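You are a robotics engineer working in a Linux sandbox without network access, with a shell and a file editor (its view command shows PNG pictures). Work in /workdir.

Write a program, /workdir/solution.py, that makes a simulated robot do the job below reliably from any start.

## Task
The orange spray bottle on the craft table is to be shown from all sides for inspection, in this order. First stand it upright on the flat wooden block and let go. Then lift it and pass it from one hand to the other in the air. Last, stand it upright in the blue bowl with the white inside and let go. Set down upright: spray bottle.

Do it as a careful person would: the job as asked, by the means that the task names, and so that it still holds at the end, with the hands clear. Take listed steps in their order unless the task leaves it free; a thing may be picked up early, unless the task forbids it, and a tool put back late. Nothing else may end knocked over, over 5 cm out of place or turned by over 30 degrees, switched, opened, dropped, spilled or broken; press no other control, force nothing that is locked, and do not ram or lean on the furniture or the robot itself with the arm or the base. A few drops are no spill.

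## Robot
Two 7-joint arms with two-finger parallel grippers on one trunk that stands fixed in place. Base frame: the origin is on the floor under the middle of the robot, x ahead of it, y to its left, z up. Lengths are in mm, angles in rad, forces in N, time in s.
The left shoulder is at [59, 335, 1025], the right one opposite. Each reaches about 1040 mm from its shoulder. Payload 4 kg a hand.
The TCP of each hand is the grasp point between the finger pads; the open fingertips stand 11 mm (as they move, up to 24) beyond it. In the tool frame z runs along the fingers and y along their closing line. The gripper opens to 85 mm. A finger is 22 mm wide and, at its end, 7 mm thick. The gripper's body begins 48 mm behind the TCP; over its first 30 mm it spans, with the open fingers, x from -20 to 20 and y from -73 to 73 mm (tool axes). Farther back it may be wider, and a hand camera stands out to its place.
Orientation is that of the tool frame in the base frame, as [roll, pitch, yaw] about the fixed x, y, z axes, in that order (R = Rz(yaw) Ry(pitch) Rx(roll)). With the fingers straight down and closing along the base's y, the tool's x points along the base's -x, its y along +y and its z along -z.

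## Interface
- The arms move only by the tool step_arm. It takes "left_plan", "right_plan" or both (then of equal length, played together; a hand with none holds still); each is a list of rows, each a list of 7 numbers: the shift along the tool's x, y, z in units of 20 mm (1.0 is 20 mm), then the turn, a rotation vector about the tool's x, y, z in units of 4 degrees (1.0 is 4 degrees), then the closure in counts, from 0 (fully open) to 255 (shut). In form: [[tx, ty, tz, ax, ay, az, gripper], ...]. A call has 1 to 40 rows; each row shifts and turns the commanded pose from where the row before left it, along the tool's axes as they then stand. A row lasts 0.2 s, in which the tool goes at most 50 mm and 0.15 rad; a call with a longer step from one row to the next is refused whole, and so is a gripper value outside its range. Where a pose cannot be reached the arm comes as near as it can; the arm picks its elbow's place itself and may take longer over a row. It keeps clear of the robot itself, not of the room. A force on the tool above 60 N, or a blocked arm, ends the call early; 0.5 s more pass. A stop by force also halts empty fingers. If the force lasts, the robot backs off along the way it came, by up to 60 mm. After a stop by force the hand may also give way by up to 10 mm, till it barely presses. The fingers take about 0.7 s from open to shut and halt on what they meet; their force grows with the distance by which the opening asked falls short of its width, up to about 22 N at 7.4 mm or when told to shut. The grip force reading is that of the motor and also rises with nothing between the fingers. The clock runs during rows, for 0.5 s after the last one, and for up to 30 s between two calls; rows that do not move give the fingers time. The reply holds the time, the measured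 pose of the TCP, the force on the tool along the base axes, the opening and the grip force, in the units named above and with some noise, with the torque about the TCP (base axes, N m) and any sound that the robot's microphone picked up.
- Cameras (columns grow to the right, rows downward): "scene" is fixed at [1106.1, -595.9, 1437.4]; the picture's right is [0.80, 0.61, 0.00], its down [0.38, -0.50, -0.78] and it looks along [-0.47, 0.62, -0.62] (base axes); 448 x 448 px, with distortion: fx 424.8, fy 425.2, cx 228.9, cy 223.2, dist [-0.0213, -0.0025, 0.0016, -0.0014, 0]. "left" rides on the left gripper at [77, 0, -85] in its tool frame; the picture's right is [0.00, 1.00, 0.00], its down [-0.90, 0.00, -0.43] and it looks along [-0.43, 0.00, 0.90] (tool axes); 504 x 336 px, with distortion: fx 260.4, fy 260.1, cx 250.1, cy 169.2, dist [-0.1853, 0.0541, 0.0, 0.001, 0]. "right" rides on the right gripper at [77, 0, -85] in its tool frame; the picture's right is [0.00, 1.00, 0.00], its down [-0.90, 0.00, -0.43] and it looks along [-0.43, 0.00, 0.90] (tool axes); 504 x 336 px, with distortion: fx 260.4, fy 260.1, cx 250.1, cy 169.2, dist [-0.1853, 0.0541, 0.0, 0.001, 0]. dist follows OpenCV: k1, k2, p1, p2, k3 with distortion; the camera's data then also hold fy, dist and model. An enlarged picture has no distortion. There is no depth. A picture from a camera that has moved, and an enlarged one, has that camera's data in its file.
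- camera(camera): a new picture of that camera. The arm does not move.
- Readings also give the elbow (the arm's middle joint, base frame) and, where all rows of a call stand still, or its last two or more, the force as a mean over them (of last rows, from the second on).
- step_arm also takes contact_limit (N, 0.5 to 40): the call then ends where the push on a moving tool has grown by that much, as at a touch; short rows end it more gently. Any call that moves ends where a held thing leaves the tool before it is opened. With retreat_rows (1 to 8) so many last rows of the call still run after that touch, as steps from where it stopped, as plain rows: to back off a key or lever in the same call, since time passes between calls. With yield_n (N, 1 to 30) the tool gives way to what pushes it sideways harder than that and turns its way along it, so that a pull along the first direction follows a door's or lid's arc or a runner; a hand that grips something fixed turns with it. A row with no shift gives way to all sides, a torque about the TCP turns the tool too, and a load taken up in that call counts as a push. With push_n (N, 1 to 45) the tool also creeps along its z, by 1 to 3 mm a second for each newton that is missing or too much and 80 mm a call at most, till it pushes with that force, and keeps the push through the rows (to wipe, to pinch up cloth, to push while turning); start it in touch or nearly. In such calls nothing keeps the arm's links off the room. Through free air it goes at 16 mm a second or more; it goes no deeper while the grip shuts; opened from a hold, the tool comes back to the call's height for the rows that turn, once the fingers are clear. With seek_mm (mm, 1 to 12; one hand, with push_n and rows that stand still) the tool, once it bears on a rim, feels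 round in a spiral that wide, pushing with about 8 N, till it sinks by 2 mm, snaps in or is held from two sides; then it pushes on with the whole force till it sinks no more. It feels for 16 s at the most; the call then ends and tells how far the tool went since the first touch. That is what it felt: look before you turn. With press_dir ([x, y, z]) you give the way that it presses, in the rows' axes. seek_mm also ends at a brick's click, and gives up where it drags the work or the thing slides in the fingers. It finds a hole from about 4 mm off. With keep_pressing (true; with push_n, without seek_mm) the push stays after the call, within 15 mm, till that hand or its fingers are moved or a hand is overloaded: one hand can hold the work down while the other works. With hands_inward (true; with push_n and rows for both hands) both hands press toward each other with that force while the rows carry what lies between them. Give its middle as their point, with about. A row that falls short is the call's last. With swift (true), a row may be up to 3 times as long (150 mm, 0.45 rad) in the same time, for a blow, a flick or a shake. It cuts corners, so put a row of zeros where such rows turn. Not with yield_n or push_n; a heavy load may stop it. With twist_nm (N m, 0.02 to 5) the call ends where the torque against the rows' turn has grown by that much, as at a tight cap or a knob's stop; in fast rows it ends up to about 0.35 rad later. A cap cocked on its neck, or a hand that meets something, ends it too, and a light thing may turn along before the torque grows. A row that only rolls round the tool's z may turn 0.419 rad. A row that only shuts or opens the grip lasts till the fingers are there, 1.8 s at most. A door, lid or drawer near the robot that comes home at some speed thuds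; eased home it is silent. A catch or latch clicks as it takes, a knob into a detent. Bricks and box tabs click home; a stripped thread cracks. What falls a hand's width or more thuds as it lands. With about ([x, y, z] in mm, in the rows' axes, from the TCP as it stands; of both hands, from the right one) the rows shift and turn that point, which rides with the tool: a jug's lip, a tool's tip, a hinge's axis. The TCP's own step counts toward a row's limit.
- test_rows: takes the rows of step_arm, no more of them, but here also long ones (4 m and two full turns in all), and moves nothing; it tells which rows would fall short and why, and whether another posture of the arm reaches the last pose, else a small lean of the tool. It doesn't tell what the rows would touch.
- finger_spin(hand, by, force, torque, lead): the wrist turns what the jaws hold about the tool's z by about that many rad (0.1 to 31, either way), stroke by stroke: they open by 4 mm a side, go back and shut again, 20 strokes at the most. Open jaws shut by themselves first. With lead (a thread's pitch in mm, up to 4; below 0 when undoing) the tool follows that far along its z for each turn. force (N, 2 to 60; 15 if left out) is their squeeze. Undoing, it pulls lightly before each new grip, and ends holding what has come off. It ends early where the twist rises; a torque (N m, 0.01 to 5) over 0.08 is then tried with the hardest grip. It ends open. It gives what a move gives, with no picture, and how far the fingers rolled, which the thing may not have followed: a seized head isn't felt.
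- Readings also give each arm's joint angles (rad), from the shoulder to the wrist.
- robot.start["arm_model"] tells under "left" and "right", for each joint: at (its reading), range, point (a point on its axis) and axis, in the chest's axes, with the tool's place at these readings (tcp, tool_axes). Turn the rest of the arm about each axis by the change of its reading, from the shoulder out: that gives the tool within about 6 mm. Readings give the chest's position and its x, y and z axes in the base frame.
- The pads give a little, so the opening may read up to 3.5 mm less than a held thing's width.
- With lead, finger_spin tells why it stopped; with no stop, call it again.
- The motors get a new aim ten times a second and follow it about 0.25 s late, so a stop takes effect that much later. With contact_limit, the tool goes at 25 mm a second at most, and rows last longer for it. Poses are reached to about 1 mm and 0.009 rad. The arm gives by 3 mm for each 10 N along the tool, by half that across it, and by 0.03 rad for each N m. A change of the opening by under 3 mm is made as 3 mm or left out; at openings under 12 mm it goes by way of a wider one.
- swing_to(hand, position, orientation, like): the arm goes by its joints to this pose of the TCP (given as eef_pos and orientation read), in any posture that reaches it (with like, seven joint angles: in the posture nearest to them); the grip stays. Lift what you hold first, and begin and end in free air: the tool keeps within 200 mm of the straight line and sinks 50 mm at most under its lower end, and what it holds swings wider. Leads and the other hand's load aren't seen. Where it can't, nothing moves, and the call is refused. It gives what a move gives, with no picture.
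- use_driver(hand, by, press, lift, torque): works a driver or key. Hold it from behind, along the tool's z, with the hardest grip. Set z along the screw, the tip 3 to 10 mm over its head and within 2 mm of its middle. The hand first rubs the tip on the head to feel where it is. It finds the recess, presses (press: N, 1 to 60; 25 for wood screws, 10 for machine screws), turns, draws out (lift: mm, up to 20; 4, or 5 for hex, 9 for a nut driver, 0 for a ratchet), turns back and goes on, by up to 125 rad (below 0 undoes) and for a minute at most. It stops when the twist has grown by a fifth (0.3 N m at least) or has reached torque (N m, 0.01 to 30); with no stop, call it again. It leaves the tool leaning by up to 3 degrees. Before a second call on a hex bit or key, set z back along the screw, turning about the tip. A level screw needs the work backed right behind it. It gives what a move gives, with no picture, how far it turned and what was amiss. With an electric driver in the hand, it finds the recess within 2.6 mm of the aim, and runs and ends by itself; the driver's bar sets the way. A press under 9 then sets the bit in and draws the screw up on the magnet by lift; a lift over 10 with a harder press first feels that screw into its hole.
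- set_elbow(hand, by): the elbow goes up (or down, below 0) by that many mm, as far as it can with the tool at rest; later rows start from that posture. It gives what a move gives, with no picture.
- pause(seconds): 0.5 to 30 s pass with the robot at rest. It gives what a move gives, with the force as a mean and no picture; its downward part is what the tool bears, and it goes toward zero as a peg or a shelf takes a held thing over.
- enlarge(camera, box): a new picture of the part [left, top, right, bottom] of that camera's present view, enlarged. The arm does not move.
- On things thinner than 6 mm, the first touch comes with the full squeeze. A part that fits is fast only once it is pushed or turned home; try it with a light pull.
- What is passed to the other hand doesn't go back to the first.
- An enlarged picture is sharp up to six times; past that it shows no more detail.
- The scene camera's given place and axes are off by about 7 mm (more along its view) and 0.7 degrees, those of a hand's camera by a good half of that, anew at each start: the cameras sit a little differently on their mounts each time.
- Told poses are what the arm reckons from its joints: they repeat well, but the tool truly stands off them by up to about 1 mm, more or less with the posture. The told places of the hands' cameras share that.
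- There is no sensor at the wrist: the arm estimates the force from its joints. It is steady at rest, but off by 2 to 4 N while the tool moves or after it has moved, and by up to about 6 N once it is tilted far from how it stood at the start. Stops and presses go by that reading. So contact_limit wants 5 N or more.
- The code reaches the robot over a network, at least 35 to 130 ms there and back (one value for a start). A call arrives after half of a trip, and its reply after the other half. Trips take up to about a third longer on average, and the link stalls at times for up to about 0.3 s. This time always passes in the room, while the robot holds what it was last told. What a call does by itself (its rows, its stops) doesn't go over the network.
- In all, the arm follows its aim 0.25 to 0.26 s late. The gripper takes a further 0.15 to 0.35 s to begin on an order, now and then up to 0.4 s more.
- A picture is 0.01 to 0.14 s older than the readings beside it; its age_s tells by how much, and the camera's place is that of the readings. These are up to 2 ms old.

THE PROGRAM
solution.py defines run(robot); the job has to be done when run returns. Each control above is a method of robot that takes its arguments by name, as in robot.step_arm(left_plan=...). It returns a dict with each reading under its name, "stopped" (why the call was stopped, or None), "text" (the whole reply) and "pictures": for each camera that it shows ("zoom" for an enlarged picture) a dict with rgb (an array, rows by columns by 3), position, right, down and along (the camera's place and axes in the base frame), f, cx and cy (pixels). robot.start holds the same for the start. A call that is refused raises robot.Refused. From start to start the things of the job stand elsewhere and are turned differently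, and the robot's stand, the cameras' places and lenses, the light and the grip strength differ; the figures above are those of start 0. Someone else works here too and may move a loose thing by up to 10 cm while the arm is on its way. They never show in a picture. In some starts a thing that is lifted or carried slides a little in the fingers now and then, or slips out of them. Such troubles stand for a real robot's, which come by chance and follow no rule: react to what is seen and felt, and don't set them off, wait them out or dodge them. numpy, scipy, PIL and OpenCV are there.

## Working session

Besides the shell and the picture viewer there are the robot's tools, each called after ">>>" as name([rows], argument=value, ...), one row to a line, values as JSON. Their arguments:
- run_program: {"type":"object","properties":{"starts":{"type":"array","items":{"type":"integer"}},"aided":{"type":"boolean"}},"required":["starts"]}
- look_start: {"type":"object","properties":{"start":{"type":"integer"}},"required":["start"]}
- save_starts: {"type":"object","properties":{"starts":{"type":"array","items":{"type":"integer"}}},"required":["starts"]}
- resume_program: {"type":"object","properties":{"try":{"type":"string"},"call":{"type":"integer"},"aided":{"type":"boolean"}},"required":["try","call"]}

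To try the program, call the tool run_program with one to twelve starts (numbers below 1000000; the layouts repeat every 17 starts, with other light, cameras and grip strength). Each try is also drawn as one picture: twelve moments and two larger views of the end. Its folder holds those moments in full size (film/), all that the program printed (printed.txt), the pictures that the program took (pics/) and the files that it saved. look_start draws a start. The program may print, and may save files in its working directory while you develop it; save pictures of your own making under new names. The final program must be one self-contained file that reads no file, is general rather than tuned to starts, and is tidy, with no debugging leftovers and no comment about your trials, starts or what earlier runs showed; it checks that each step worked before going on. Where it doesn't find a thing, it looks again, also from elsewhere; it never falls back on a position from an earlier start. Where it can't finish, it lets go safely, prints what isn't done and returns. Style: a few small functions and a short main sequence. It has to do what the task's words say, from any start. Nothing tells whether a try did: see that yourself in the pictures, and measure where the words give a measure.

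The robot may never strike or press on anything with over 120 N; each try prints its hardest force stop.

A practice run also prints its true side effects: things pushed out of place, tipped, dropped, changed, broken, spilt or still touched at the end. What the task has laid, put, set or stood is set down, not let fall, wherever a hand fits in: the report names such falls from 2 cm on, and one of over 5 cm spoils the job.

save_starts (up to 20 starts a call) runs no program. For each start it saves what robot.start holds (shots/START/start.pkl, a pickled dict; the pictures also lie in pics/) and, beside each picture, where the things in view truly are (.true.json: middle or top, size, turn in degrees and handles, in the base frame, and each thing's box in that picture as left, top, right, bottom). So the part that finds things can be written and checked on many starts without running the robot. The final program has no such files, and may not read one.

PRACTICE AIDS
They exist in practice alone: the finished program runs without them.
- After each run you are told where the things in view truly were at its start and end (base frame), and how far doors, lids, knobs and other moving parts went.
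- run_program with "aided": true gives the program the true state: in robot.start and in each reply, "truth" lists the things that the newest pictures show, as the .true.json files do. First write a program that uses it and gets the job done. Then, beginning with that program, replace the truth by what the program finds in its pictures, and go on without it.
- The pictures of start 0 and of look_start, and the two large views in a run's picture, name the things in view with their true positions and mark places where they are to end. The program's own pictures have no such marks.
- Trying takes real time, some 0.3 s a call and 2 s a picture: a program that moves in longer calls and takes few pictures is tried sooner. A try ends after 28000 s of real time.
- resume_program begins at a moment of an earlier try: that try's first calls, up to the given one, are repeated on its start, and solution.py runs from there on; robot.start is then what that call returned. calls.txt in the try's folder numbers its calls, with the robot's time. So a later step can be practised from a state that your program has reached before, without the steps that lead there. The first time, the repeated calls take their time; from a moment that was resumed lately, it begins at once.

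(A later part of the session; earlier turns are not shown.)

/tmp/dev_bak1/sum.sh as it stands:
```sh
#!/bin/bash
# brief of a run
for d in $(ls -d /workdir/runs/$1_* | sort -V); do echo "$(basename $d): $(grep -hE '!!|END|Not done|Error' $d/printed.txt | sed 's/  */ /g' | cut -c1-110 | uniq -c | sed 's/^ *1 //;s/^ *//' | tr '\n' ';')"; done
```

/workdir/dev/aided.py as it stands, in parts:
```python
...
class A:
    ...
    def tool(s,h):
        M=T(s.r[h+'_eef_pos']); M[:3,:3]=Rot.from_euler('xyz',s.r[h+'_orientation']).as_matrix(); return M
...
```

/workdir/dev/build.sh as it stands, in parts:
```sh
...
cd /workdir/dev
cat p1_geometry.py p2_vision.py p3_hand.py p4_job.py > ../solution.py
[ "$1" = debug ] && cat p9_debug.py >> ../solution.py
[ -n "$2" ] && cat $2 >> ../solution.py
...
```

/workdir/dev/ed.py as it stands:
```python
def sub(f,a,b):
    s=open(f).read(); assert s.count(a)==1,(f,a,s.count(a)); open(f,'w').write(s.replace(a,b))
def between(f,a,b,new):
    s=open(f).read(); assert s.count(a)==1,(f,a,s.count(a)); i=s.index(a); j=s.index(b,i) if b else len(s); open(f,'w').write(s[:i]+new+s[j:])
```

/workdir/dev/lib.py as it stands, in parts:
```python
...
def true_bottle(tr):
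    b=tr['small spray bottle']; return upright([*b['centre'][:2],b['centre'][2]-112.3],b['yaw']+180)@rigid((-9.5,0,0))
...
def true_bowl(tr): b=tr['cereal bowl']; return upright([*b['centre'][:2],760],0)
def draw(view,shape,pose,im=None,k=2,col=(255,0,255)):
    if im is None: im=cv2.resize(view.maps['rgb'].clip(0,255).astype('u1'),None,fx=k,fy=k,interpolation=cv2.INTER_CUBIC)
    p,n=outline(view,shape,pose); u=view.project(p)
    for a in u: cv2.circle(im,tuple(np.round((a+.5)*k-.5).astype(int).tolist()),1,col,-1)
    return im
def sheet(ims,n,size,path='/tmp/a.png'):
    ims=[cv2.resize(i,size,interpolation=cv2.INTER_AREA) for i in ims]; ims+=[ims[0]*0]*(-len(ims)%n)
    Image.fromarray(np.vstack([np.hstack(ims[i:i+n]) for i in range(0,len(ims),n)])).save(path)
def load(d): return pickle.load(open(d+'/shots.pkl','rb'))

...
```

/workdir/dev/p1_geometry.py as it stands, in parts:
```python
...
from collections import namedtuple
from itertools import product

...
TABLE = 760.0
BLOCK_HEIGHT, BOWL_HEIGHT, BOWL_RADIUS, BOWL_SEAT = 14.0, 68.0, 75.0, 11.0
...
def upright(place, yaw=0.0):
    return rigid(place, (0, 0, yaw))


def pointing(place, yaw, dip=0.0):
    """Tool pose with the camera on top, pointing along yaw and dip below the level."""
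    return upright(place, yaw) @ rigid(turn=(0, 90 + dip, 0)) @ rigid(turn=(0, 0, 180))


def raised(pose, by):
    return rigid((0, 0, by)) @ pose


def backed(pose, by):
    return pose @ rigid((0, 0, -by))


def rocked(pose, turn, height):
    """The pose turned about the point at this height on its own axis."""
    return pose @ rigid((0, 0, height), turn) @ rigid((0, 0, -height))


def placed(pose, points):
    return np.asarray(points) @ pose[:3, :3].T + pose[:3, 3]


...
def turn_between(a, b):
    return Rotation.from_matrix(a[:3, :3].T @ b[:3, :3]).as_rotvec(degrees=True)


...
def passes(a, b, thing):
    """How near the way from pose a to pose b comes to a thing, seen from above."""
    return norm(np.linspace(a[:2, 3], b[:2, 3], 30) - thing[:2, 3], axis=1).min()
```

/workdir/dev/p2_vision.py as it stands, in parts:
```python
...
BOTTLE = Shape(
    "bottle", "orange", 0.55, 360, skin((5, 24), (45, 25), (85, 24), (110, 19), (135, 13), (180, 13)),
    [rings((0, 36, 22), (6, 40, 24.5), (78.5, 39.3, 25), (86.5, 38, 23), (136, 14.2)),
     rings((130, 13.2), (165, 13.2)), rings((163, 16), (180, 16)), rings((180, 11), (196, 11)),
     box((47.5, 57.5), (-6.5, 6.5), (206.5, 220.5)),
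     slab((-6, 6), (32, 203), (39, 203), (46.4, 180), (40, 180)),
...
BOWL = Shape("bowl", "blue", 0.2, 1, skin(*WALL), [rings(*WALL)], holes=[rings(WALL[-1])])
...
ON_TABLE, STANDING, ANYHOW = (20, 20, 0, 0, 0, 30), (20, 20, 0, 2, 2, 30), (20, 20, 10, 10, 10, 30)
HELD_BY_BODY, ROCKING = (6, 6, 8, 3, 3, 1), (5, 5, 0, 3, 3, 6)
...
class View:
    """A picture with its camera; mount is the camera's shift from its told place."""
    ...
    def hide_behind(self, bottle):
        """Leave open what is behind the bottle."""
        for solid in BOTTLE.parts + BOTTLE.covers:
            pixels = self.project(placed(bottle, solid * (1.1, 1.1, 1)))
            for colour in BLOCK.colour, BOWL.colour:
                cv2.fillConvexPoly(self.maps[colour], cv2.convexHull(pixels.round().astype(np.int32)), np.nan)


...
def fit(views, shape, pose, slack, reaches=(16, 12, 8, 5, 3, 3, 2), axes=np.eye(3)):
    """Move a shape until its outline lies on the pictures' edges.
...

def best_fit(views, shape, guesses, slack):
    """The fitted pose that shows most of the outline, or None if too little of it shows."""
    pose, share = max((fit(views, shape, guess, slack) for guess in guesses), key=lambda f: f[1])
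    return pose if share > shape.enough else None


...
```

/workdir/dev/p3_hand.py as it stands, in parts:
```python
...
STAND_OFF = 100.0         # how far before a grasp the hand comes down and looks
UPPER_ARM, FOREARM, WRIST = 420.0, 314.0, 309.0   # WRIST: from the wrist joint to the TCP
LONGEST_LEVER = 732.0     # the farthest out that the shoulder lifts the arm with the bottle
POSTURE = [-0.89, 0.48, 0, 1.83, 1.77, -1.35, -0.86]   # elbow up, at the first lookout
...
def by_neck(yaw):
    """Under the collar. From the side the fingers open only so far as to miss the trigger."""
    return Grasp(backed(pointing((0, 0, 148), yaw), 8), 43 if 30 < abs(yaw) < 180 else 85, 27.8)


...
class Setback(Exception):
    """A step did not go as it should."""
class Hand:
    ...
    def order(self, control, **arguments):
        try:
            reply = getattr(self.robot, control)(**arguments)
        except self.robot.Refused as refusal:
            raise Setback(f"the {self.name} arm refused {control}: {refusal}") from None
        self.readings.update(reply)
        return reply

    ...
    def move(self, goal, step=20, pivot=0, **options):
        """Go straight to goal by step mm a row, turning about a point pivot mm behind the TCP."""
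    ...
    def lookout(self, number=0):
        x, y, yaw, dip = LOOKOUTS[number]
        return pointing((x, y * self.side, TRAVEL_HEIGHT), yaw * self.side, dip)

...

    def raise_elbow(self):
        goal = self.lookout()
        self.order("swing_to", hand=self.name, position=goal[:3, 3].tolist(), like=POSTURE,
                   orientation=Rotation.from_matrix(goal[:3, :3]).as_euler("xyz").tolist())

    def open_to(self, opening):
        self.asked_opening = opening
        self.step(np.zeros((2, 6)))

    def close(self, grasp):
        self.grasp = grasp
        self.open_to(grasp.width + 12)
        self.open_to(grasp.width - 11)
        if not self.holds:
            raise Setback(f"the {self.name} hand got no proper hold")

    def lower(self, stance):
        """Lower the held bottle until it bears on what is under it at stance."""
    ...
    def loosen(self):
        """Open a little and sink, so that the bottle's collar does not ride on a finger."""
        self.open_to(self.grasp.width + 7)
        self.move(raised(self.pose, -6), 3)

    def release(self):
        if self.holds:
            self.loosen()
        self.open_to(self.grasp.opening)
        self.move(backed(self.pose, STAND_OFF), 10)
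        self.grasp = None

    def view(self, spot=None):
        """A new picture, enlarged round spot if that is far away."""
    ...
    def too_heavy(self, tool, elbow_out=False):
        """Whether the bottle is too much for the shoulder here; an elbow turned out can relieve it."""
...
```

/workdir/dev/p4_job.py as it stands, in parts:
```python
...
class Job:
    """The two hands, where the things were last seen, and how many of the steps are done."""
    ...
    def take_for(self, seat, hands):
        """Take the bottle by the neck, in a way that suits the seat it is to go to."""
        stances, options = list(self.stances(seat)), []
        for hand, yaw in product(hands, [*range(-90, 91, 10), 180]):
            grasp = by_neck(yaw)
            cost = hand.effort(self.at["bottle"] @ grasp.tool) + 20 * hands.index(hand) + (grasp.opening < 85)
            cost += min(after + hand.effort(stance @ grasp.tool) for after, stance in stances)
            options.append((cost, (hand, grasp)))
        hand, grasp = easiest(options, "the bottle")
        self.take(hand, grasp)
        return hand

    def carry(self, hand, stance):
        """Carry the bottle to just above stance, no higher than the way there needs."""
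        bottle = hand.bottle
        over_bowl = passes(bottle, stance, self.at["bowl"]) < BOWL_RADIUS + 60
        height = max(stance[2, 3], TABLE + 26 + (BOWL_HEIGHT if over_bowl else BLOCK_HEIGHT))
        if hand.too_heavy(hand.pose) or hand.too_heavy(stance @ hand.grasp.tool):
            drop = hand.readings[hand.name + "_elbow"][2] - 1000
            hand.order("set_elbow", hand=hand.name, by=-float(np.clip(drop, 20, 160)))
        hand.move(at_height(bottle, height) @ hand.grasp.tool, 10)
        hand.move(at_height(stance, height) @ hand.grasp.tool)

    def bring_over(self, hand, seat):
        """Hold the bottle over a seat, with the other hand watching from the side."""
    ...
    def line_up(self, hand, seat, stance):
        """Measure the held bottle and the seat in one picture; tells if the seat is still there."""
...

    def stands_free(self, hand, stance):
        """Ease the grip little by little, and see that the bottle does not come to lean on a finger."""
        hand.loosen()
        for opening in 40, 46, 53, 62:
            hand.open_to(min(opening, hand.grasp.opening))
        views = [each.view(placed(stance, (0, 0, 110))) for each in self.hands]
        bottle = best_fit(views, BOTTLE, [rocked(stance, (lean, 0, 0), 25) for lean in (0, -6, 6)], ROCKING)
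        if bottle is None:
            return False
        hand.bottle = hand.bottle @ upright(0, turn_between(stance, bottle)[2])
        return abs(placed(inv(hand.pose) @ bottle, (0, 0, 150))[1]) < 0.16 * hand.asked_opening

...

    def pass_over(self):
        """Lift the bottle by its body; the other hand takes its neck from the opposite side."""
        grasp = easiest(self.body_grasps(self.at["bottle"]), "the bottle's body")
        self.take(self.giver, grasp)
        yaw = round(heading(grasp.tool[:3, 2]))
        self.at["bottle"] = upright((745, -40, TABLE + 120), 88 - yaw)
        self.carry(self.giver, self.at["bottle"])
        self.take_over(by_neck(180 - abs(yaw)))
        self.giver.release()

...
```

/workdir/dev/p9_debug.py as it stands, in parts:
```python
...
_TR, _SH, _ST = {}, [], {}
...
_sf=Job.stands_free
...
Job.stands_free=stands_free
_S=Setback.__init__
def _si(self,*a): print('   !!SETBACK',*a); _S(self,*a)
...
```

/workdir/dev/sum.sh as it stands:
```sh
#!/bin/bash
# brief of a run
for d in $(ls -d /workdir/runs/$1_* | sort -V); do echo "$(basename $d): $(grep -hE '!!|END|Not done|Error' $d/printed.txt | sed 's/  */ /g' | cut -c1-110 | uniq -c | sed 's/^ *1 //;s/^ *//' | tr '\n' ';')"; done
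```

>>> run_program(starts=[104,105,106,107,108,109,110,111,112,113,114,115], aided=true)

```text
start 104: the program ran to its end; ended at 263 s after 150 calls; force stops 0; side effects: none; picture: runs/019_start104/film.png
truly, at the start (base frame, mm): small spray bottle middle [749.0, 2.0, 872.0], turned -39.0 degrees; wooden base middle [913.0, 35.0, 767.0], turned -33.0 degrees; cereal bowl middle [771.0, 325.0, 794.0], turned -142.0 degrees; small spray bottle trigger middle [726.0, 22.0, 940.0], turned to -0.0 degrees (shut 0.0, open 20.0)
truly, at the end (base frame, mm): small spray bottle middle [780.0, 322.0, 883.0], turned 180.0 degrees; wooden base middle [913.0, 35.0, 767.0], turned -33.0 degrees; cereal bowl middle [771.0, 325.0, 794.0], turned -142.0 degrees; small spray bottle trigger middle [811.0, 319.0, 951.0], turned to -0.0 degrees (shut 0.0, open 20.0)
truly, parts that move: small spray bottle trigger turns from 0 (shut) to 20 (open) degrees: -0 at the start, -0 to -0 on the way, -0 at the end; stapler top turns from -9 (shut) to -140 (open) degrees: -8.8 at the start, -8.8 to -8.8 on the way, -8.8 at the end; staple magazine turns from -7 (shut) to 2 (open) degrees: -6.6 at the start, -6.6 to -6.6 on the way, -6.6 at the end

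start 105: the program ran to its end; ended at 250 s after 159 calls; force stops 0; side effects: none; picture: runs/019_start105/film.png
truly, at the start (base frame, mm): small spray bottle middle [756.0, -135.0, 872.0], turned -154.0 degrees; wooden base middle [756.0, -275.0, 767.0], turned 43.0 degrees; cereal bowl middle [829.0, 120.0, 794.0], turned -10.0 degrees; small spray bottle trigger middle [783.0, -122.0, 940.0], turned to -0.0 degrees (shut 0.0, open 20.0)
truly, at the end (base frame, mm): small spray bottle middle [819.0, 129.0, 882.0], turned -32.0 degrees; wooden base middle [756.0, -275.0, 767.0], turned 43.0 degrees; cereal bowl middle [829.0, 120.0, 794.0], turned -10.0 degrees; small spray bottle trigger middle [791.0, 148.0, 948.0], turned to -0.0 degrees (shut 0.0, open 20.0)
truly, parts that move: small spray bottle trigger turns from 0 (shut) to 20 (open) degrees: -0 at the start, -0 to -0 on the way, -0 at the end; stapler top turns from -9 (shut) to -140 (open) degrees: -8.8 at the start, -8.8 to -8.8 on the way, -8.8 at the end; staple magazine turns from -7 (shut) to 2 (open) degrees: -6.6 at the start, -6.6 to -6.6 on the way, -6.6 at the end; pupil of eye one turns from 0 (shut) to 360 (open) degrees: -0.2 at the start, -0.2 to -0.2 on the way, -0.2 at the end; pupil of eye two turns from 0 (shut) to 360 (open) degrees: 0 at the start, 0 to 0 on the way, 0 at the end

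start 106: the program ran to its end; ended at 249 s after 147 calls; force stops 0; side effects: none; picture: runs/019_start106/film.png
truly, at the start (base frame, mm): small spray bottle middle [805.0, 65.0, 872.0], turned 36.0 degrees; wooden base middle [919.0, -153.0, 767.0], turned 131.0 degrees; cereal bowl middle [925.0, 509.0, 794.0], turned 35.0 degrees; small spray bottle trigger middle [780.0, 47.0, 940.0], turned to -0.0 degrees (shut 0.0, open 20.0)
truly, at the end (base frame, mm): small spray bottle middle [938.0, 515.0, 882.0], turned -167.0 degrees; wooden base middle [919.0, -153.0, 767.0], turned 131.0 degrees; cereal bowl middle [926.0, 510.0, 794.0], turned 35.0 degrees; small spray bottle trigger middle [970.0, 525.0, 949.0], turned to -0.0 degrees (shut 0.0, open 20.0)
truly, parts that move: small spray bottle trigger turns from 0 (shut) to 20 (open) degrees: -0 at the start, -0 to -0 on the way, -0 at the end; stapler top turns from -9 (shut) to -140 (open) degrees: -8.8 at the start, -8.8 to -8.8 on the way, -8.8 at the end; staple magazine turns from -7 (shut) to 2 (open) degrees: -6.6 at the start, -6.6 to -6.6 on the way, -6.6 at the end

start 107: the program ran to its end; ended at 210 s after 117 calls; force stops 0; side effects: none; picture: runs/019_start107/film.png
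truly, at the start (base frame, mm): small spray bottle middle [899.0, 58.0, 872.0], turned 13.0 degrees; wooden base middle [801.0, -283.0, 767.0], turned -126.0 degrees; cereal bowl middle [878.0, 373.0, 794.0], turned 32.0 degrees
truly, at the end (base frame, mm): small spray bottle middle [887.0, 374.0, 883.0], turned 171.0 degrees; wooden base middle [801.0, -283.0, 767.0], turned -126.0 degrees; cereal bowl middle [878.0, 373.0, 794.0], turned 32.0 degrees; small spray bottle trigger middle [917.0, 372.0, 951.0], turned to -0.0 degrees (shut 0.0, open 20.0)
truly, parts that move: small spray bottle trigger turns from 0 (shut) to 20 (open) degrees: -0 at the start, -0 to -0 on the way, -0 at the end; stapler top turns from -9 (shut) to -140 (open) degrees: -8.8 at the start, -8.8 to -8.8 on the way, -8.8 at the end; staple magazine turns from -7 (shut) to 2 (open) degrees: -6.6 at the start, -6.6 to -6.6 on the way, -6.6 at the end

start 108: the program ran to its end; ended at 212 s after 129 calls; force stops 0; side effects: none; picture: runs/019_start108/film.png
truly, at the start (base frame, mm): small spray bottle middle [715.0, 101.0, 872.0], turned -87.0 degrees; wooden base middle [793.0, -81.0, 767.0], turned -4.0 degrees; cereal bowl middle [784.0, 352.0, 794.0], turned 28.0 degrees; small spray bottle trigger middle [713.0, 132.0, 940.0], turned to -0.0 degrees (shut 0.0, open 20.0)
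truly, at the end (base frame, mm): small spray bottle middle [776.0, 357.0, 883.0], turned -17.0 degrees; wooden base middle [793.0, -81.0, 767.0], turned -4.0 degrees; cereal bowl middle [784.0, 352.0, 794.0], turned 28.0 degrees; small spray bottle trigger middle [746.0, 368.0, 950.0], turned to -0.0 degrees (shut 0.0, open 20.0)
truly, parts that move: small spray bottle trigger turns from 0 (shut) to 20 (open) degrees: -0 at the start, -0 to -0 on the way, -0 at the end; stapler top turns from -9 (shut) to -140 (open) degrees: -8.8 at the start, -8.8 to -8.8 on the way, -8.8 at the end; staple magazine turns from -7 (shut) to 2 (open) degrees: -6.6 at the start, -6.6 to -6.6 on the way, -6.6 at the end

start 109: the program ran to its end; ended at 177 s after 97 calls; force stops 0; side effects: none; picture: runs/019_start109/film.png
truly, at the start (base frame, mm): small spray bottle middle [794.0, 108.0, 872.0], turned 13.0 degrees; wooden base middle [736.0, -8.0, 767.0], turned -161.0 degrees; cereal bowl middle [697.0, 312.0, 794.0], turned 16.0 degrees; small spray bottle trigger middle [764.0, 101.0, 940.0], turned to -0.0 degrees (shut 0.0, open 20.0)
truly, at the end (base frame, mm): small spray bottle middle [705.0, 308.0, 883.0], turned 154.0 degrees; wooden base middle [736.0, -8.0, 767.0], turned -161.0 degrees; cereal bowl middle [697.0, 312.0, 794.0], turned 16.0 degrees; small spray bottle trigger middle [732.0, 294.0, 951.0], turned to -0.0 degrees (shut 0.0, open 20.0)
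truly, parts that move: small spray bottle trigger turns from 0 (shut) to 20 (open) degrees: -0 at the start, -0 to -0 on the way, -0 at the end; stapler top turns from -9 (shut) to -140 (open) degrees: -8.8 at the start, -8.8 to -8.8 on the way, -8.8 at the end; staple magazine turns from -7 (shut) to 2 (open) degrees: -6.6 at the start, -6.6 to -6.6 on the way, -6.6 at the end

start 110: the program ran to its end; ended at 185 s after 99 calls; force stops 0; side effects: none; picture: runs/019_start110/film.png
truly, at the start (base frame, mm): small spray bottle middle [882.0, 35.0, 872.0], turned 180.0 degrees; wooden base middle [744.0, -233.0, 767.0], turned -9.0 degrees; cereal bowl middle [841.0, 268.0, 794.0], turned -99.0 degrees
truly, at the end (base frame, mm): small spray bottle middle [832.0, 273.0, 883.0], turned -10.0 degrees; wooden base middle [744.0, -233.0, 767.0], turned -9.0 degrees; cereal bowl middle [841.0, 268.0, 794.0], turned -99.0 degrees; small spray bottle trigger middle [801.0, 280.0, 950.0], turned to -0.0 degrees (shut 0.0, open 20.0)
truly, parts that move: small spray bottle trigger turns from 0 (shut) to 20 (open) degrees: -0 at the start, -0 to -0 on the way, -0 at the end; stapler top turns from -9 (shut) to -140 (open) degrees: -8.8 at the start, -8.8 to -8.8 on the way, -8.8 at the end; staple magazine turns from -7 (shut) to 2 (open) degrees: -6.6 at the start, -6.6 to -6.6 on the way, -6.6 at the end

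start 111: the program ran to its end; ended at 180 s after 96 calls; force stops 0; side effects: none; picture: runs/019_start111/film.png
truly, at the start (base frame, mm): small spray bottle middle [724.0, 12.0, 872.0], turned 90.0 degrees; wooden base middle [886.0, -175.0, 767.0], turned 72.0 degrees; cereal bowl middle [869.0, 473.0, 794.0], turned 70.0 degrees; small spray bottle trigger middle [724.0, -18.0, 940.0], turned to -0.0 degrees (shut 0.0, open 20.0)
truly, at the end (base frame, mm): small spray bottle middle [877.0, 469.0, 883.0], turned 175.0 degrees; wooden base middle [886.0, -175.0, 767.0], turned 72.0 degrees; cereal bowl middle [869.0, 473.0, 794.0], turned 70.0 degrees; small spray bottle trigger middle [907.0, 465.0, 951.0], turned to -0.0 degrees (shut 0.0, open 20.0)
truly, parts that move: small spray bottle trigger turns from 0 (shut) to 20 (open) degrees: -0 at the start, -0 to -0 on the way, -0 at the end; stapler top turns from -9 (shut) to -140 (open) degrees: -8.8 at the start, -8.8 to -8.8 on the way, -8.8 at the end; staple magazine turns from -7 (shut) to 2 (open) degrees: -6.6 at the start, -6.6 to -6.6 on the way, -6.6 at the end

start 112: the program ran to its end; ended at 181 s after 97 calls; force stops 0; side effects: none; picture: runs/019_start112/film.png
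truly, at the start (base frame, mm): small spray bottle middle [845.0, 92.0, 872.0], turned 136.0 degrees; wooden base middle [765.0, -297.0, 767.0], turned -111.0 degrees; cereal bowl middle [706.0, 411.0, 794.0], turned 86.0 degrees; small spray bottle trigger middle [867.0, 71.0, 940.0], turned to -0.0 degrees (shut 0.0, open 20.0)
truly, at the end (base frame, mm): small spray bottle middle [713.0, 405.0, 883.0], turned 161.0 degrees; wooden base middle [765.0, -297.0, 767.0], turned -111.0 degrees; cereal bowl middle [706.0, 411.0, 794.0], turned 86.0 degrees; small spray bottle trigger middle [742.0, 393.0, 951.0], turned to -0.0 degrees (shut 0.0, open 20.0)
truly, parts that move: small spray bottle trigger turns from 0 (shut) to 20 (open) degrees: -0 at the start, -0 to -0 on the way, -0 at the end; stapler top turns from -9 (shut) to -140 (open) degrees: -8.8 at the start, -8.8 to -8.8 on the way, -8.8 at the end; staple magazine turns from -7 (shut) to 2 (open) degrees: -6.6 at the start, -6.6 to -6.6 on the way, -6.6 at the end

start 113: the program ran to its end; ended at 189 s after 99 calls; force stops 0; side effects: none; picture: runs/019_start113/film.png
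truly, at the start (base frame, mm): small spray bottle middle [920.0, 3.0, 872.0], turned -92.0 degrees; wooden base middle [887.0, -142.0, 767.0], turned -43.0 degrees; cereal bowl middle [749.0, 84.0, 794.0], turned -79.0 degrees
truly, at the end (base frame, mm): small spray bottle middle [743.0, 93.0, 883.0], turned -37.0 degrees; wooden base middle [887.0, -142.0, 767.0], turned -43.0 degrees; cereal bowl middle [749.0, 84.0, 794.0], turned -79.0 degrees; small spray bottle trigger middle [720.0, 115.0, 950.0], turned to -0.0 degrees (shut 0.0, open 20.0)
truly, parts that move: small spray bottle trigger turns from 0 (shut) to 20 (open) degrees: -0 at the start, -0 to -0 on the way, -0 at the end; stapler top turns from -9 (shut) to -140 (open) degrees: -8.8 at the start, -8.8 to -8.8 on the way, -8.8 at the end; staple magazine turns from -7 (shut) to 2 (open) degrees: -6.6 at the start, -6.6 to -6.6 on the way, -6.6 at the end

start 114: the program ran to its end; ended at 200 s after 112 calls; force stops 0; side effects: none; picture: runs/019_start114/film.png
truly, at the start (base frame, mm): small spray bottle middle [856.0, 78.0, 872.0], turned -39.0 degrees; wooden base middle [721.0, -173.0, 767.0], turned -102.0 degrees; cereal bowl middle [774.0, 380.0, 794.0], turned 121.0 degrees; small spray bottle trigger middle [833.0, 98.0, 940.0], turned to -0.0 degrees (shut 0.0, open 20.0)
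truly, at the end (base frame, mm): small spray bottle middle [766.0, 378.0, 883.0], turned -2.0 degrees; wooden base middle [721.0, -173.0, 767.0], turned -102.0 degrees; cereal bowl middle [774.0, 380.0, 794.0], turned 121.0 degrees; small spray bottle trigger middle [735.0, 376.0, 951.0], turned to -0.0 degrees (shut 0.0, open 20.0)
truly, parts that move: small spray bottle trigger turns from 0 (shut) to 20 (open) degrees: -0 at the start, -0 to -0 on the way, -0 at the end; stapler top turns from -9 (shut) to -140 (open) degrees: -8.8 at the start, -8.8 to -8.8 on the way, -8.8 at the end; staple magazine turns from -7 (shut) to 2 (open) degrees: -6.6 at the start, -6.6 to -6.6 on the way, -6.6 at the end

start 115: the program ran to its end; ended at 173 s after 98 calls; force stops 0; side effects: none; picture: runs/019_start115/film.png
truly, at the start (base frame, mm): small spray bottle middle [758.0, -181.0, 872.0], turned -111.0 degrees; wooden base middle [722.0, -318.0, 767.0], turned -88.0 degrees; cereal bowl middle [869.0, 248.0, 794.0], turned -7.0 degrees; small spray bottle trigger middle [769.0, -153.0, 940.0], turned to -0.0 degrees (shut 0.0, open 20.0)
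truly, at the end (base frame, mm): small spray bottle middle [861.0, 251.0, 883.0], turned -21.0 degrees; wooden base middle [722.0, -318.0, 767.0], turned -88.0 degrees; cereal bowl middle [869.0, 248.0, 794.0], turned -7.0 degrees; small spray bottle trigger middle [833.0, 262.0, 951.0], turned to -0.0 degrees (shut 0.0, open 20.0)
truly, parts that move: small spray bottle trigger turns from 0 (shut) to 20 (open) degrees: -0 at the start, -0 to -0 on the way, -0 at the end; stapler top turns from -9 (shut) to -140 (open) degrees: -8.8 at the start, -8.8 to -8.8 on the way, -8.8 at the end; staple magazine turns from -7 (shut) to 2 (open) degrees: -6.6 at the start, -6.6 to -6.6 on the way, -6.6 at the end
```

```bash
cd /workdir; dev/sum.sh 019; for d in runs/019_*; do grep "# measure_bottle" $d/printed.txt | tail -1 | sed 's/.*tilt \([0-9.]*\) share.*truetilt/\1 \//' | tr '\n' ';'; done
```

```text
019_start104: 2  !!LEANS 7;!!LEANS 6;!!FREE 3;END done 3 real 224 cpu 10;
019_start105: 3  !!LEANS 7;!!LEANS 6;!!FREE 4;END done 3 real 216 cpu 10;
019_start106: 2  !!LEANS 6;!!LEANS 7;!!FREE 4;END done 3 real 219 cpu 10;
019_start107: !!LEANS 6;!!FREE 2;END done 3 real 181 cpu 9;
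019_start108: 2  !!LEANS 6;!!FREE 2;END done 3 real 184 cpu 10;
019_start109: !!FREE 0;END done 3 real 150 cpu 9;
019_start110: !!FREE 2;END done 3 real 161 cpu 10;
019_start111: !!FREE 2;END done 3 real 156 cpu 9;
019_start112: !!FREE 2;END done 3 real 156 cpu 9;
019_start113: !!SETBACK the right arm refused swing_to: it found no way there; nothing moved;!!FREE 3;END done 3 real 166 cpu 9;
019_start114: !!LEANS 7;!!FREE 2;END done 3 real 178 cpu 9;
019_start115: !!FREE 0;END done 3 real 155 cpu 9;
2.5 / 3;3.7 / 4;3.1 / 4;2.7 / 2;0.6 / 2;0.5 / 0;1.7 / 2;1.6 / 2;2.2 / 2;2.7 / 3;2.9 / 2;0.5 / 0;
```

```bash
cd /workdir/dev && head -8 ../runs/019_start113/printed.txt | cut -c1-200; cat > t3.py <<'EOF'
from lib import *
import os
E=[]
for d in sorted(glob.glob('/workdir/runs/019_*')+glob.glob('/workdir/runs/018_*')):
    S=load(d)
    for i,s in enumerate(S[:-1]):
        if 'stands_free' in s['tag'] and s['cam']=='right':
            views=[View(x['pic'],x['mount']) for x in S[i:i+2]]; tr=S[i+1]['truth']; tool=s['tool']['left']
            b=true_bottle(tr); [v.hide_behind(b) for v in views]
            t=true_bowl(tr); ax=tool[:3,[2,1]]; o=[]
            for vs in views[:1],views[1:],views:
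                p,sh=fit(vs,BOWL,t,ON_TABLE); o+=[*((p-t)[:3,3]@ax)]
            o+=[(tool-t)[:3,3]@ax[:,1], (b-tool)[:3,3]@ax[:,1], np.degrees(tool[2,1])]
            E.append(o); print(os.path.basename(d),np.round(o,1),tr['small spray bottle']['tilt']); break
print(np.mean(E,0),np.std(E,0))
ims=[draw(v,BOWL,t) for v in views]; sheet(ims,2,(756,504))
EOF
python t3.py
```

```text
   !!SETBACK the right arm refused swing_to: it found no way there; nothing moved
the right arm refused swing_to: it found no way there; nothing moved
1 attempt/calibrate/raise_elbow l 11.7 [ 560.  500. 1090.] op 85.3 F [0. 0. 0.] el [ 177.  486. 1398.] q [-0.9  0.5  0.   1.8  1.8 -1.3 -0.8] B [920.0, 3.0, 872.0] -92.0 0  
   # calibrate fingertips [ 558.   503.4 1093.8] yaw -36 tilt 107.8 share 0.85 
3 survey/find/park/travel/move/step r 12.8 [ 410. -208. 1090.] op 85.3 F [ 1. -0. -0.] el [ 151. -382. 1432.] q [-0.4  0.3 -1.   1.5  0.2  1.5  2.6] B [920.0, 3.0, 872.0] -92.0 0  
4 survey/find/park/travel/move/step r 21.0 [ 559. -500. 1090.] op 85.3 F [ 2.  1. -2.] el [ 109. -543. 1384.] q [-1.3  0.6 -0.6  1.8 -1.2  1.1  2.2] B [920.0, 3.0, 872.0] -92.0 0  
5 survey/find/park/raise_elbow r 33.0 [ 560. -500. 1090.] op 85.3 F [ 3.  2. -1.] el [ 174. -488. 1398.] q [-0.9  0.5  0.   1.8  1.8 -1.3 -0.9] B [920.0, 3.0, 872.0] -92.0 0  
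   # search* bottle [920.5   0.5 760. ] yaw 85 tilt 0.0 share 0.72 err [1.3 6.9 0.3] yaw -3.3 truetilt 0
018_start13 [ 0.2  0.2  0.   0.   0.2  0.2  1.  -1.   0. ] 0
018_start15 [ 0.3 -2.   0.   0.   0.3 -2.   0.2  1.4  0.9] 1
018_start16 [ 1.2 -1.8  0.   0.   1.2 -1.8  0.   0.8  1.1] 0
018_start2 [-0.1  2.4  0.   0.  -0.1  2.4 -1.8  2.8 -0.3] 1
019_start104 [-1.5 -3.2  0.   0.  -1.5 -3.2 -4.1 13.1 -0. ] 7
019_start105 [-0.7 -2.7  0.   0.  -0.7 -2.7 -2.6 13.2  0. ] 7
019_start106 [ 0.9 -4.4  0.   0.   0.9 -4.4 -5.3 13.3 -0.2] 6
019_start107 [-1.5 -2.2  0.   0.  -1.5 -2.2 -1.4 12.1  0.1] 6
019_start108 [ -1.    2.6   0.    0.   -1.    2.6   3.2 -13.3   0.1] 6
019_start109 [-0.8 -0.   0.   0.  -0.8 -0.  -0.   0.1  0.2] 0
019_start110 [ 0.1 -1.2  0.   0.   0.1 -1.2 -0.5 -2.9 -0.1] 2
019_start111 [ 0.2 -0.7  0.   0.   0.2 -0.7 -2.9  6.  -0.5] 2
019_start112 [-0.3 -2.1 -0.2  0.9 -0.3 -1.9 -1.7  5.1 -0. ] 2
019_start113 [-2.8  2.3  0.   0.  -2.8  2.3  3.  -6.7 -0.1] 3
019_start114 [-1.2 -2.   0.   0.  -1.2 -2.  -1.3 12.9 -0. ] 7
019_start115 [-0.6 -0.1  0.   0.  -0.6 -0.1  0.7 -0.6  0.5] 0
[-0.48 -0.94 -0.01  0.06 -0.48 -0.93 -0.83  3.53  0.11] [0.98 1.99 0.04 0.23 0.98 1.99 2.23 7.67 0.4 ]
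```

View /tmp/a.png

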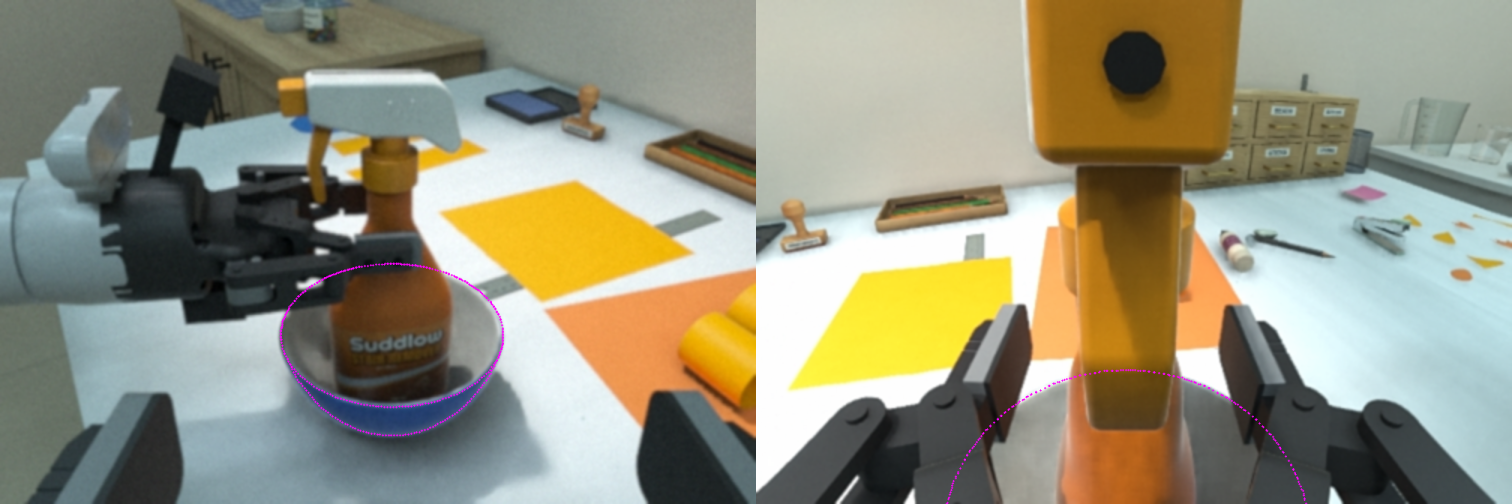

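```bash
cd /workdir/dev && python - <<'EOF'
from ed import *
G,V,H,J='p1_geometry.py','p2_vision.py','p3_hand.py','p4_job.py'
sub(G,'from itertools import product','from contextlib import suppress\nfrom itertools import product')
between(H,'    def raise_elbow(','    def open_to','''    def raise_elbow(self):
        """Swing to the first lookout with the elbow up, if there is a way."""
        goal = self.lookout()
        with suppress(Setback):
            self.order("swing_to", hand=self.name, position=goal[:3, 3].tolist(), like=POSTURE,
                       orientation=Rotation.from_matrix(goal[:3, :3]).as_euler("xyz").tolist())

''')
between(J,'    def stands_free(','    def pass_over','''    def try_stand(self, hand, stance):
        """Ease the grip little by little; tells to which side the bottle rolls, or 0 if it stands."""
        hand.loosen()
        for opening in 40, 46, 53, 62:
            hand.open_to(opening)
        views = [each.view(placed(stance, (0, 0, 110))) for each in self.hands]
        bottle = best_fit(views, BOTTLE, [rocked(stance, (lean, 0, 0), 25) for lean in (0, -6, 6)], ROCKING, 0)
        hand.bottle = hand.bottle @ upright(0, turn_between(stance, bottle)[2])
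        aside = placed(inv(stance) @ bottle, (0, 0, NECK))[1]
        return np.sign(aside) if abs(aside) > 9 else 0

    def set_down(self, hand, seat):
        """Stand the held bottle on a seat. Off the bowl's middle it rolls aside and is set anew."""
        stance, shift = self.bring_over(hand, seat), 0
        for pitch, turn in product((0, 4), (0, 3, -6, 9, -12)):
            if not hand.squeezes:
                hand.move(raised(hand.pose, SINK), 3)
                hand.close(hand.grasp)
                hand.move(raised(hand.pose, 18), 8)
            hand.move(raised(stance @ upright(0, turn), 18) @ hand.grasp.tool, 10)
            if not self.line_up(hand, seat, stance):
                raise Setback(f"the {seat.name} is not where it was")
            self.at["bottle"] = goal = rocked(stance @ upright((0, shift, 0), turn), (0, pitch, 0), 70)
            hand.move(raised(goal, 12) @ hand.grasp.tool, 5)
            hand.lower(goal)
            rolled = self.try_stand(hand, goal) if seat is BOWL else 0
            if not rolled:
                break
            shift = np.clip(shift + 2 * rolled, -5, 5)
        hand.release()

''')
sub(V,'''def best_fit(views, shape, guesses, slack):''','''def best_fit(views, shape, guesses, slack, doubt=1):''')
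sub(V,'share > shape.enough else','share >= doubt * shape.enough else')
sub(H,'pointing((0, 0, 148), yaw)','pointing((0, 0, NECK), yaw)')
sub(H,'self.move(raised(self.pose, -6), 3)','self.move(raised(self.pose, -SINK), 3)')
sub(H,'UPPER_ARM, FOREARM, WRIST =','''NECK, SINK = 148.0, 6.0   # the height of the neck grasp, and how far a hand sinks as it lets go
UPPER_ARM, FOREARM, WRIST =''')
sub(J,'''        for hand, yaw in product(hands, [*range(-90, 91, 10), 180]):''','''        widest = 30 if seat is BOWL else 90
        for hand, yaw in product(hands, [*range(-widest, widest + 1, 10), 180]):''')
between(J,'    def carry(','        if hand.too_heavy','''    def carry(self, hand, stance):
        """Carry the bottle to just above stance, no higher than the way there needs."""
        bottle, tool = hand.bottle, stance @ hand.grasp.tool
        gap = min(passes(backed(hand.pose, back), backed(tool, back), self.at["bowl"]) for back in (0, 120, 240))
        height = TABLE + 26 + (BOWL_HEIGHT if gap < BOWL_RADIUS + 70 else BLOCK_HEIGHT)
''')
sub(J,'hand.too_heavy(stance @ hand.grasp.tool)','hand.too_heavy(tool)')
sub(J,'''        self.carry(self.giver, self.at["bottle"])
''','''        self.carry(self.giver, self.at["bottle"])
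        self.giver.move(self.at["bottle"] @ grasp.tool, 10)
''')
between('p9_debug.py','_sf=Job','_S=Setback','''_sf=Job.try_stand
def try_stand(self,hand,stance):
    W=_TR.get('cereal bowl'); off=placed(inv(stance),[*W['centre'][:2],771])[1] if W else 0
    r=_sf(self,hand,stance); b=_TR.get('small spray bottle')
    print('   !!FREE' if not r else '   !!LEANS%+d'%r,b['tilt'] if b else '','(%.1f)'%off); return r
Job.try_stand=try_stand
''')
EOF
./build.sh debug; cd ..; grep -l "left the tool" runs/*/printed.txt runs/*/calls.txt | cut -d/ -f2 | sort -u | tr '\n' ' '
```

```text
861 solution.py
007_start13 007_start2 018_start13 
```

>>> run_program(starts=[13,104,106,116,117,118,119,120,121,122,123,124], aided=true)

```text
start 13: the program ran to its end; ended at 170 s after 97 calls; force stops 0; side effects: none; picture: runs/020_start13/film.png
truly, at the start (base frame, mm): small spray bottle middle [758.0, -181.0, 872.0], turned -111.0 degrees; wooden base middle [722.0, -318.0, 767.0], turned -88.0 degrees; cereal bowl middle [869.0, 248.0, 794.0], turned -7.0 degrees; small spray bottle trigger middle [769.0, -153.0, 940.0], turned to -0.0 degrees (shut 0.0, open 20.0)
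truly, at the end (base frame, mm): small spray bottle middle [862.0, 253.0, 883.0], turned -21.0 degrees; wooden base middle [722.0, -318.0, 767.0], turned -88.0 degrees; cereal bowl middle [869.0, 248.0, 794.0], turned -7.0 degrees; small spray bottle trigger middle [834.0, 265.0, 951.0], turned to -0.0 degrees (shut 0.0, open 20.0)
truly, parts that move: small spray bottle trigger turns from 0 (shut) to 20 (open) degrees: -0 at the start, -0 to -0 on the way, -0 at the end; stapler top turns from -9 (shut) to -140 (open) degrees: -8.8 at the start, -8.8 to -8.8 on the way, -8.8 at the end; staple magazine turns from -7 (shut) to 2 (open) degrees: -6.6 at the start, -6.6 to -6.6 on the way, -6.6 at the end

start 104: the program ran to its end; ended at 237 s after 135 calls; force stops 0; side effects: none; picture: runs/020_start104/film.png
truly, at the start (base frame, mm): small spray bottle middle [749.0, 2.0, 872.0], turned -39.0 degrees; wooden base middle [913.0, 35.0, 767.0], turned -33.0 degrees; cereal bowl middle [771.0, 325.0, 794.0], turned -142.0 degrees; small spray bottle trigger middle [726.0, 22.0, 940.0], turned to -0.0 degrees (shut 0.0, open 20.0)
truly, at the end (base frame, mm): small spray bottle middle [779.0, 322.0, 883.0], turned 156.0 degrees; wooden base middle [913.0, 35.0, 767.0], turned -33.0 degrees; cereal bowl middle [771.0, 325.0, 794.0], turned -142.0 degrees; small spray bottle trigger middle [807.0, 311.0, 951.0], turned to -0.0 degrees (shut 0.0, open 20.0)
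truly, parts that move: small spray bottle trigger turns from 0 (shut) to 20 (open) degrees: -0 at the start, -0 to -0 on the way, -0 at the end; stapler top turns from -9 (shut) to -140 (open) degrees: -8.8 at the start, -8.8 to -8.8 on the way, -8.8 at the end; staple magazine turns from -7 (shut) to 2 (open) degrees: -6.6 at the start, -6.6 to -6.6 on the way, -6.6 at the end

start 106: the program ran to its end; ended at 211 s after 117 calls; force stops 0; side effects: none; picture: runs/020_start106/film.png
truly, at the start (base frame, mm): small spray bottle middle [805.0, 65.0, 872.0], turned 36.0 degrees; wooden base middle [919.0, -153.0, 767.0], turned 131.0 degrees; cereal bowl middle [925.0, 509.0, 794.0], turned 35.0 degrees; small spray bottle trigger middle [780.0, 47.0, 940.0], turned to -0.0 degrees (shut 0.0, open 20.0)
truly, at the end (base frame, mm): small spray bottle middle [939.0, 510.0, 883.0], turned -179.0 degrees; wooden base middle [919.0, -153.0, 767.0], turned 131.0 degrees; cereal bowl middle [928.0, 510.0, 794.0], turned 35.0 degrees; small spray bottle trigger middle [972.0, 510.0, 950.0], turned to -0.0 degrees (shut 0.0, open 20.0)
truly, parts that move: small spray bottle trigger turns from 0 (shut) to 20 (open) degrees: -0 at the start, -0 to -0 on the way, -0 at the end; stapler top turns from -9 (shut) to -140 (open) degrees: -8.8 at the start, -8.8 to -8.8 on the way, -8.8 at the end; staple magazine turns from -7 (shut) to 2 (open) degrees: -6.6 at the start, -6.6 to -6.6 on the way, -6.6 at the end

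start 116: the program ran to its end; ended at 181 s after 99 calls; force stops 0; side effects: none; picture: runs/020_start116/film.png
truly, at the start (base frame, mm): small spray bottle middle [888.0, -94.0, 872.0], turned -31.0 degrees; wooden base middle [723.0, -267.0, 767.0], turned 97.0 degrees; cereal bowl middle [755.0, 72.0, 794.0], turned 38.0 degrees
truly, at the end (base frame, mm): small spray bottle middle [746.0, 73.0, 883.0], turned -29.0 degrees; wooden base middle [723.0, -267.0, 767.0], turned 97.0 degrees; cereal bowl middle [755.0, 72.0, 794.0], turned 38.0 degrees
truly, parts that move: small spray bottle trigger turns from 0 (shut) to 20 (open) degrees: -0 at the start, -0 to -0 on the way, -0 at the end; stapler top turns from -9 (shut) to -140 (open) degrees: -8.8 at the start, -8.8 to -8.8 on the way, -8.8 at the end; staple magazine turns from -7 (shut) to 2 (open) degrees: -6.6 at the start, -6.6 to -6.6 on the way, -6.6 at the end

start 117: the program ran to its end; ended at 265 s after 152 calls; force stops 0; side effects: none; picture: runs/020_start117/film.png
truly, at the start (base frame, mm): small spray bottle middle [778.0, 55.0, 872.0], turned -16.0 degrees; wooden base middle [826.0, -262.0, 767.0], turned 88.0 degrees; cereal bowl middle [853.0, 228.0, 794.0], turned -54.0 degrees; small spray bottle trigger middle [748.0, 63.0, 940.0], turned to -0.0 degrees (shut 0.0, open 20.0)
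truly, at the end (base frame, mm): small spray bottle middle [863.0, 230.0, 883.0], turned 158.0 degrees; wooden base middle [826.0, -262.0, 767.0], turned 88.0 degrees; cereal bowl middle [853.0, 228.0, 794.0], turned -54.0 degrees
truly, parts that move: small spray bottle trigger turns from 0 (shut) to 20 (open) degrees: -0 at the start, -0 to -0 on the way, -0 at the end; stapler top turns from -9 (shut) to -140 (open) degrees: -8.8 at the start, -8.8 to -8.8 on the way, -8.8 at the end; staple magazine turns from -7 (shut) to 2 (open) degrees: -6.6 at the start, -6.6 to -6.6 on the way, -6.6 at the end

start 118: the program ran to its end; ended at 187 s after 100 calls; force stops 0; side effects: none; picture: runs/020_start118/film.png
truly, at the start (base frame, mm): small spray bottle middle [855.0, 0.0, 872.0], turned 132.0 degrees; wooden base middle [885.0, -215.0, 767.0], turned -156.0 degrees; cereal bowl middle [822.0, 295.0, 794.0], turned 116.0 degrees
truly, at the end (base frame, mm): small spray bottle middle [813.0, 295.0, 883.0], turned -19.0 degrees; wooden base middle [885.0, -215.0, 767.0], turned -156.0 degrees; cereal bowl middle [822.0, 295.0, 794.0], turned 116.0 degrees; small spray bottle trigger middle [783.0, 303.0, 951.0], turned to -0.0 degrees (shut 0.0, open 20.0)
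truly, parts that move: small spray bottle trigger turns from 0 (shut) to 20 (open) degrees: -0 at the start, -0 to -0 on the way, -0 at the end; stapler top turns from -9 (shut) to -140 (open) degrees: -8.8 at the start, -8.8 to -8.8 on the way, -8.8 at the end; staple magazine turns from -7 (shut) to 2 (open) degrees: -6.6 at the start, -6.6 to -6.6 on the way, -6.6 at the end

start 119: the program ran to its end; ended at 180 s after 98 calls; force stops 0; side effects: none; picture: runs/020_start119/film.png
truly, at the start (base frame, mm): small spray bottle middle [844.0, -73.0, 872.0], turned 149.0 degrees; wooden base middle [818.0, -239.0, 767.0], turned -123.0 degrees; cereal bowl middle [851.0, 284.0, 794.0], turned 163.0 degrees
truly, at the end (base frame, mm): small spray bottle middle [842.0, 286.0, 883.0], turned -13.0 degrees; wooden base middle [818.0, -239.0, 767.0], turned -123.0 degrees; cereal bowl middle [851.0, 284.0, 794.0], turned 163.0 degrees; small spray bottle trigger middle [812.0, 294.0, 951.0], turned to -0.0 degrees (shut 0.0, open 20.0)
truly, parts that move: small spray bottle trigger turns from 0 (shut) to 20 (open) degrees: -0 at the start, -0 to -0 on the way, -0 at the end; stapler top turns from -9 (shut) to -140 (open) degrees: -8.8 at the start, -8.8 to -8.8 on the way, -8.8 at the end; staple magazine turns from -7 (shut) to 2 (open) degrees: -6.6 at the start, -6.6 to -6.6 on the way, -6.6 at the end

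start 120: the program ran to its end; ended at 176 s after 98 calls; force stops 0; side effects: none; picture: runs/020_start120/film.png
truly, at the start (base frame, mm): small spray bottle middle [769.0, 133.0, 872.0], turned 69.0 degrees; wooden base middle [907.0, -108.0, 767.0], turned 131.0 degrees; cereal bowl middle [803.0, 299.0, 794.0], turned 91.0 degrees; small spray bottle trigger middle [758.0, 104.0, 940.0], turned to -0.0 degrees (shut 0.0, open 20.0)
truly, at the end (base frame, mm): small spray bottle middle [811.0, 294.0, 883.0], turned 164.0 degrees; wooden base middle [907.0, -108.0, 767.0], turned 131.0 degrees; cereal bowl middle [803.0, 299.0, 794.0], turned 91.0 degrees; small spray bottle trigger middle [840.0, 284.0, 951.0], turned to -0.0 degrees (shut 0.0, open 20.0)
truly, parts that move: small spray bottle trigger turns from 0 (shut) to 20 (open) degrees: -0 at the start, -0 to -0 on the way, -0 at the end; stapler top turns from -9 (shut) to -140 (open) degrees: -8.8 at the start, -8.8 to -8.8 on the way, -8.8 at the end; staple magazine turns from -7 (shut) to 2 (open) degrees: -6.6 at the start, -6.6 to -6.6 on the way, -6.6 at the end

start 121: the program ran to its end; ended at 225 s after 117 calls; force stops 0; side effects: none; picture: runs/020_start121/film.png
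truly, at the start (base frame, mm): small spray bottle middle [749.0, 2.0, 872.0], turned -39.0 degrees; wooden base middle [913.0, 35.0, 767.0], turned -33.0 degrees; cereal bowl middle [771.0, 325.0, 794.0], turned -142.0 degrees; small spray bottle trigger middle [726.0, 22.0, 940.0], turned to -0.0 degrees (shut 0.0, open 20.0)
truly, at the end (base frame, mm): small spray bottle middle [782.0, 333.0, 883.0], turned 169.0 degrees; wooden base middle [913.0, 35.0, 767.0], turned -33.0 degrees; cereal bowl middle [771.0, 325.0, 794.0], turned -142.0 degrees; small spray bottle trigger middle [813.0, 333.0, 950.0], turned to -0.0 degrees (shut 0.0, open 20.0)
truly, parts that move: small spray bottle trigger turns from 0 (shut) to 20 (open) degrees: -0 at the start, -0 to -0 on the way, -0 at the end; stapler top turns from -9 (shut) to -140 (open) degrees: -8.8 at the start, -8.8 to -8.8 on the way, -8.8 at the end; staple magazine turns from -7 (shut) to 2 (open) degrees: -6.6 at the start, -6.6 to -6.6 on the way, -6.6 at the end

start 122: the program ran to its end; ended at 167 s after 96 calls; force stops 0; side effects: none; picture: runs/020_start122/film.png
truly, at the start (base frame, mm): small spray bottle middle [756.0, -135.0, 872.0], turned -154.0 degrees; wooden base middle [756.0, -275.0, 767.0], turned 43.0 degrees; cereal bowl middle [829.0, 120.0, 794.0], turned -10.0 degrees
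truly, at the end (base frame, mm): small spray bottle middle [821.0, 124.0, 883.0], turned -28.0 degrees; wooden base middle [756.0, -275.0, 767.0], turned 43.0 degrees; cereal bowl middle [829.0, 120.0, 794.0], turned -10.0 degrees
truly, parts that move: small spray bottle trigger turns from 0 (shut) to 20 (open) degrees: -0 at the start, -0 to -0 on the way, -0 at the end; stapler top turns from -9 (shut) to -140 (open) degrees: -8.8 at the start, -8.8 to -8.8 on the way, -8.8 at the end; staple magazine turns from -7 (shut) to 2 (open) degrees: -6.6 at the start, -6.6 to -6.6 on the way, -6.6 at the end; pupil of eye one turns from 0 (shut) to 360 (open) degrees: -0.2 at the start, -0.2 to -0.2 on the way, -0.2 at the end

start 123: the program ran to its end; ended at 188 s after 98 calls; force stops 0; side effects: none; picture: runs/020_start123/film.png
truly, at the start (base frame, mm): small spray bottle middle [805.0, 65.0, 872.0], turned 36.0 degrees; wooden base middle [919.0, -153.0, 767.0], turned 131.0 degrees; cereal bowl middle [925.0, 509.0, 794.0], turned 35.0 degrees; small spray bottle trigger middle [780.0, 47.0, 940.0], turned to -0.0 degrees (shut 0.0, open 20.0)
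truly, at the end (base frame, mm): small spray bottle middle [934.0, 507.0, 883.0], turned -178.0 degrees; wooden base middle [919.0, -153.0, 767.0], turned 131.0 degrees; cereal bowl middle [925.0, 509.0, 794.0], turned 35.0 degrees; small spray bottle trigger middle [965.0, 506.0, 951.0], turned to -0.0 degrees (shut 0.0, open 20.0)
truly, parts that move: small spray bottle trigger turns from 0 (shut) to 20 (open) degrees: -0 at the start, -0 to -0 on the way, -0 at the end; stapler top turns from -9 (shut) to -140 (open) degrees: -8.8 at the start, -8.8 to -8.8 on the way, -8.8 at the end; staple magazine turns from -7 (shut) to 2 (open) degrees: -6.6 at the start, -6.6 to -6.6 on the way, -6.6 at the end

start 124: the program ran to its end; ended at 190 s after 100 calls; force stops 0; side effects: none; picture: runs/020_start124/film.png
truly, at the start (base frame, mm): small spray bottle middle [899.0, 58.0, 872.0], turned 13.0 degrees; wooden base middle [801.0, -283.0, 767.0], turned -126.0 degrees; cereal bowl middle [878.0, 373.0, 794.0], turned 32.0 degrees
truly, at the end (base frame, mm): small spray bottle middle [887.0, 370.0, 883.0], turned 169.0 degrees; wooden base middle [801.0, -283.0, 767.0], turned -126.0 degrees; cereal bowl middle [878.0, 373.0, 794.0], turned 32.0 degrees; small spray bottle trigger middle [918.0, 364.0, 951.0], turned to -0.0 degrees (shut 0.0, open 20.0)
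truly, parts that move: small spray bottle trigger turns from 0 (shut) to 20 (open) degrees: -0 at the start, -0 to -0 on the way, -0 at the end; stapler top turns from -9 (shut) to -140 (open) degrees: -8.8 at the start, -8.8 to -8.8 on the way, -8.8 at the end; staple magazine turns from -7 (shut) to 2 (open) degrees: -6.6 at the start, -6.6 to -6.6 on the way, -6.6 at the end
```

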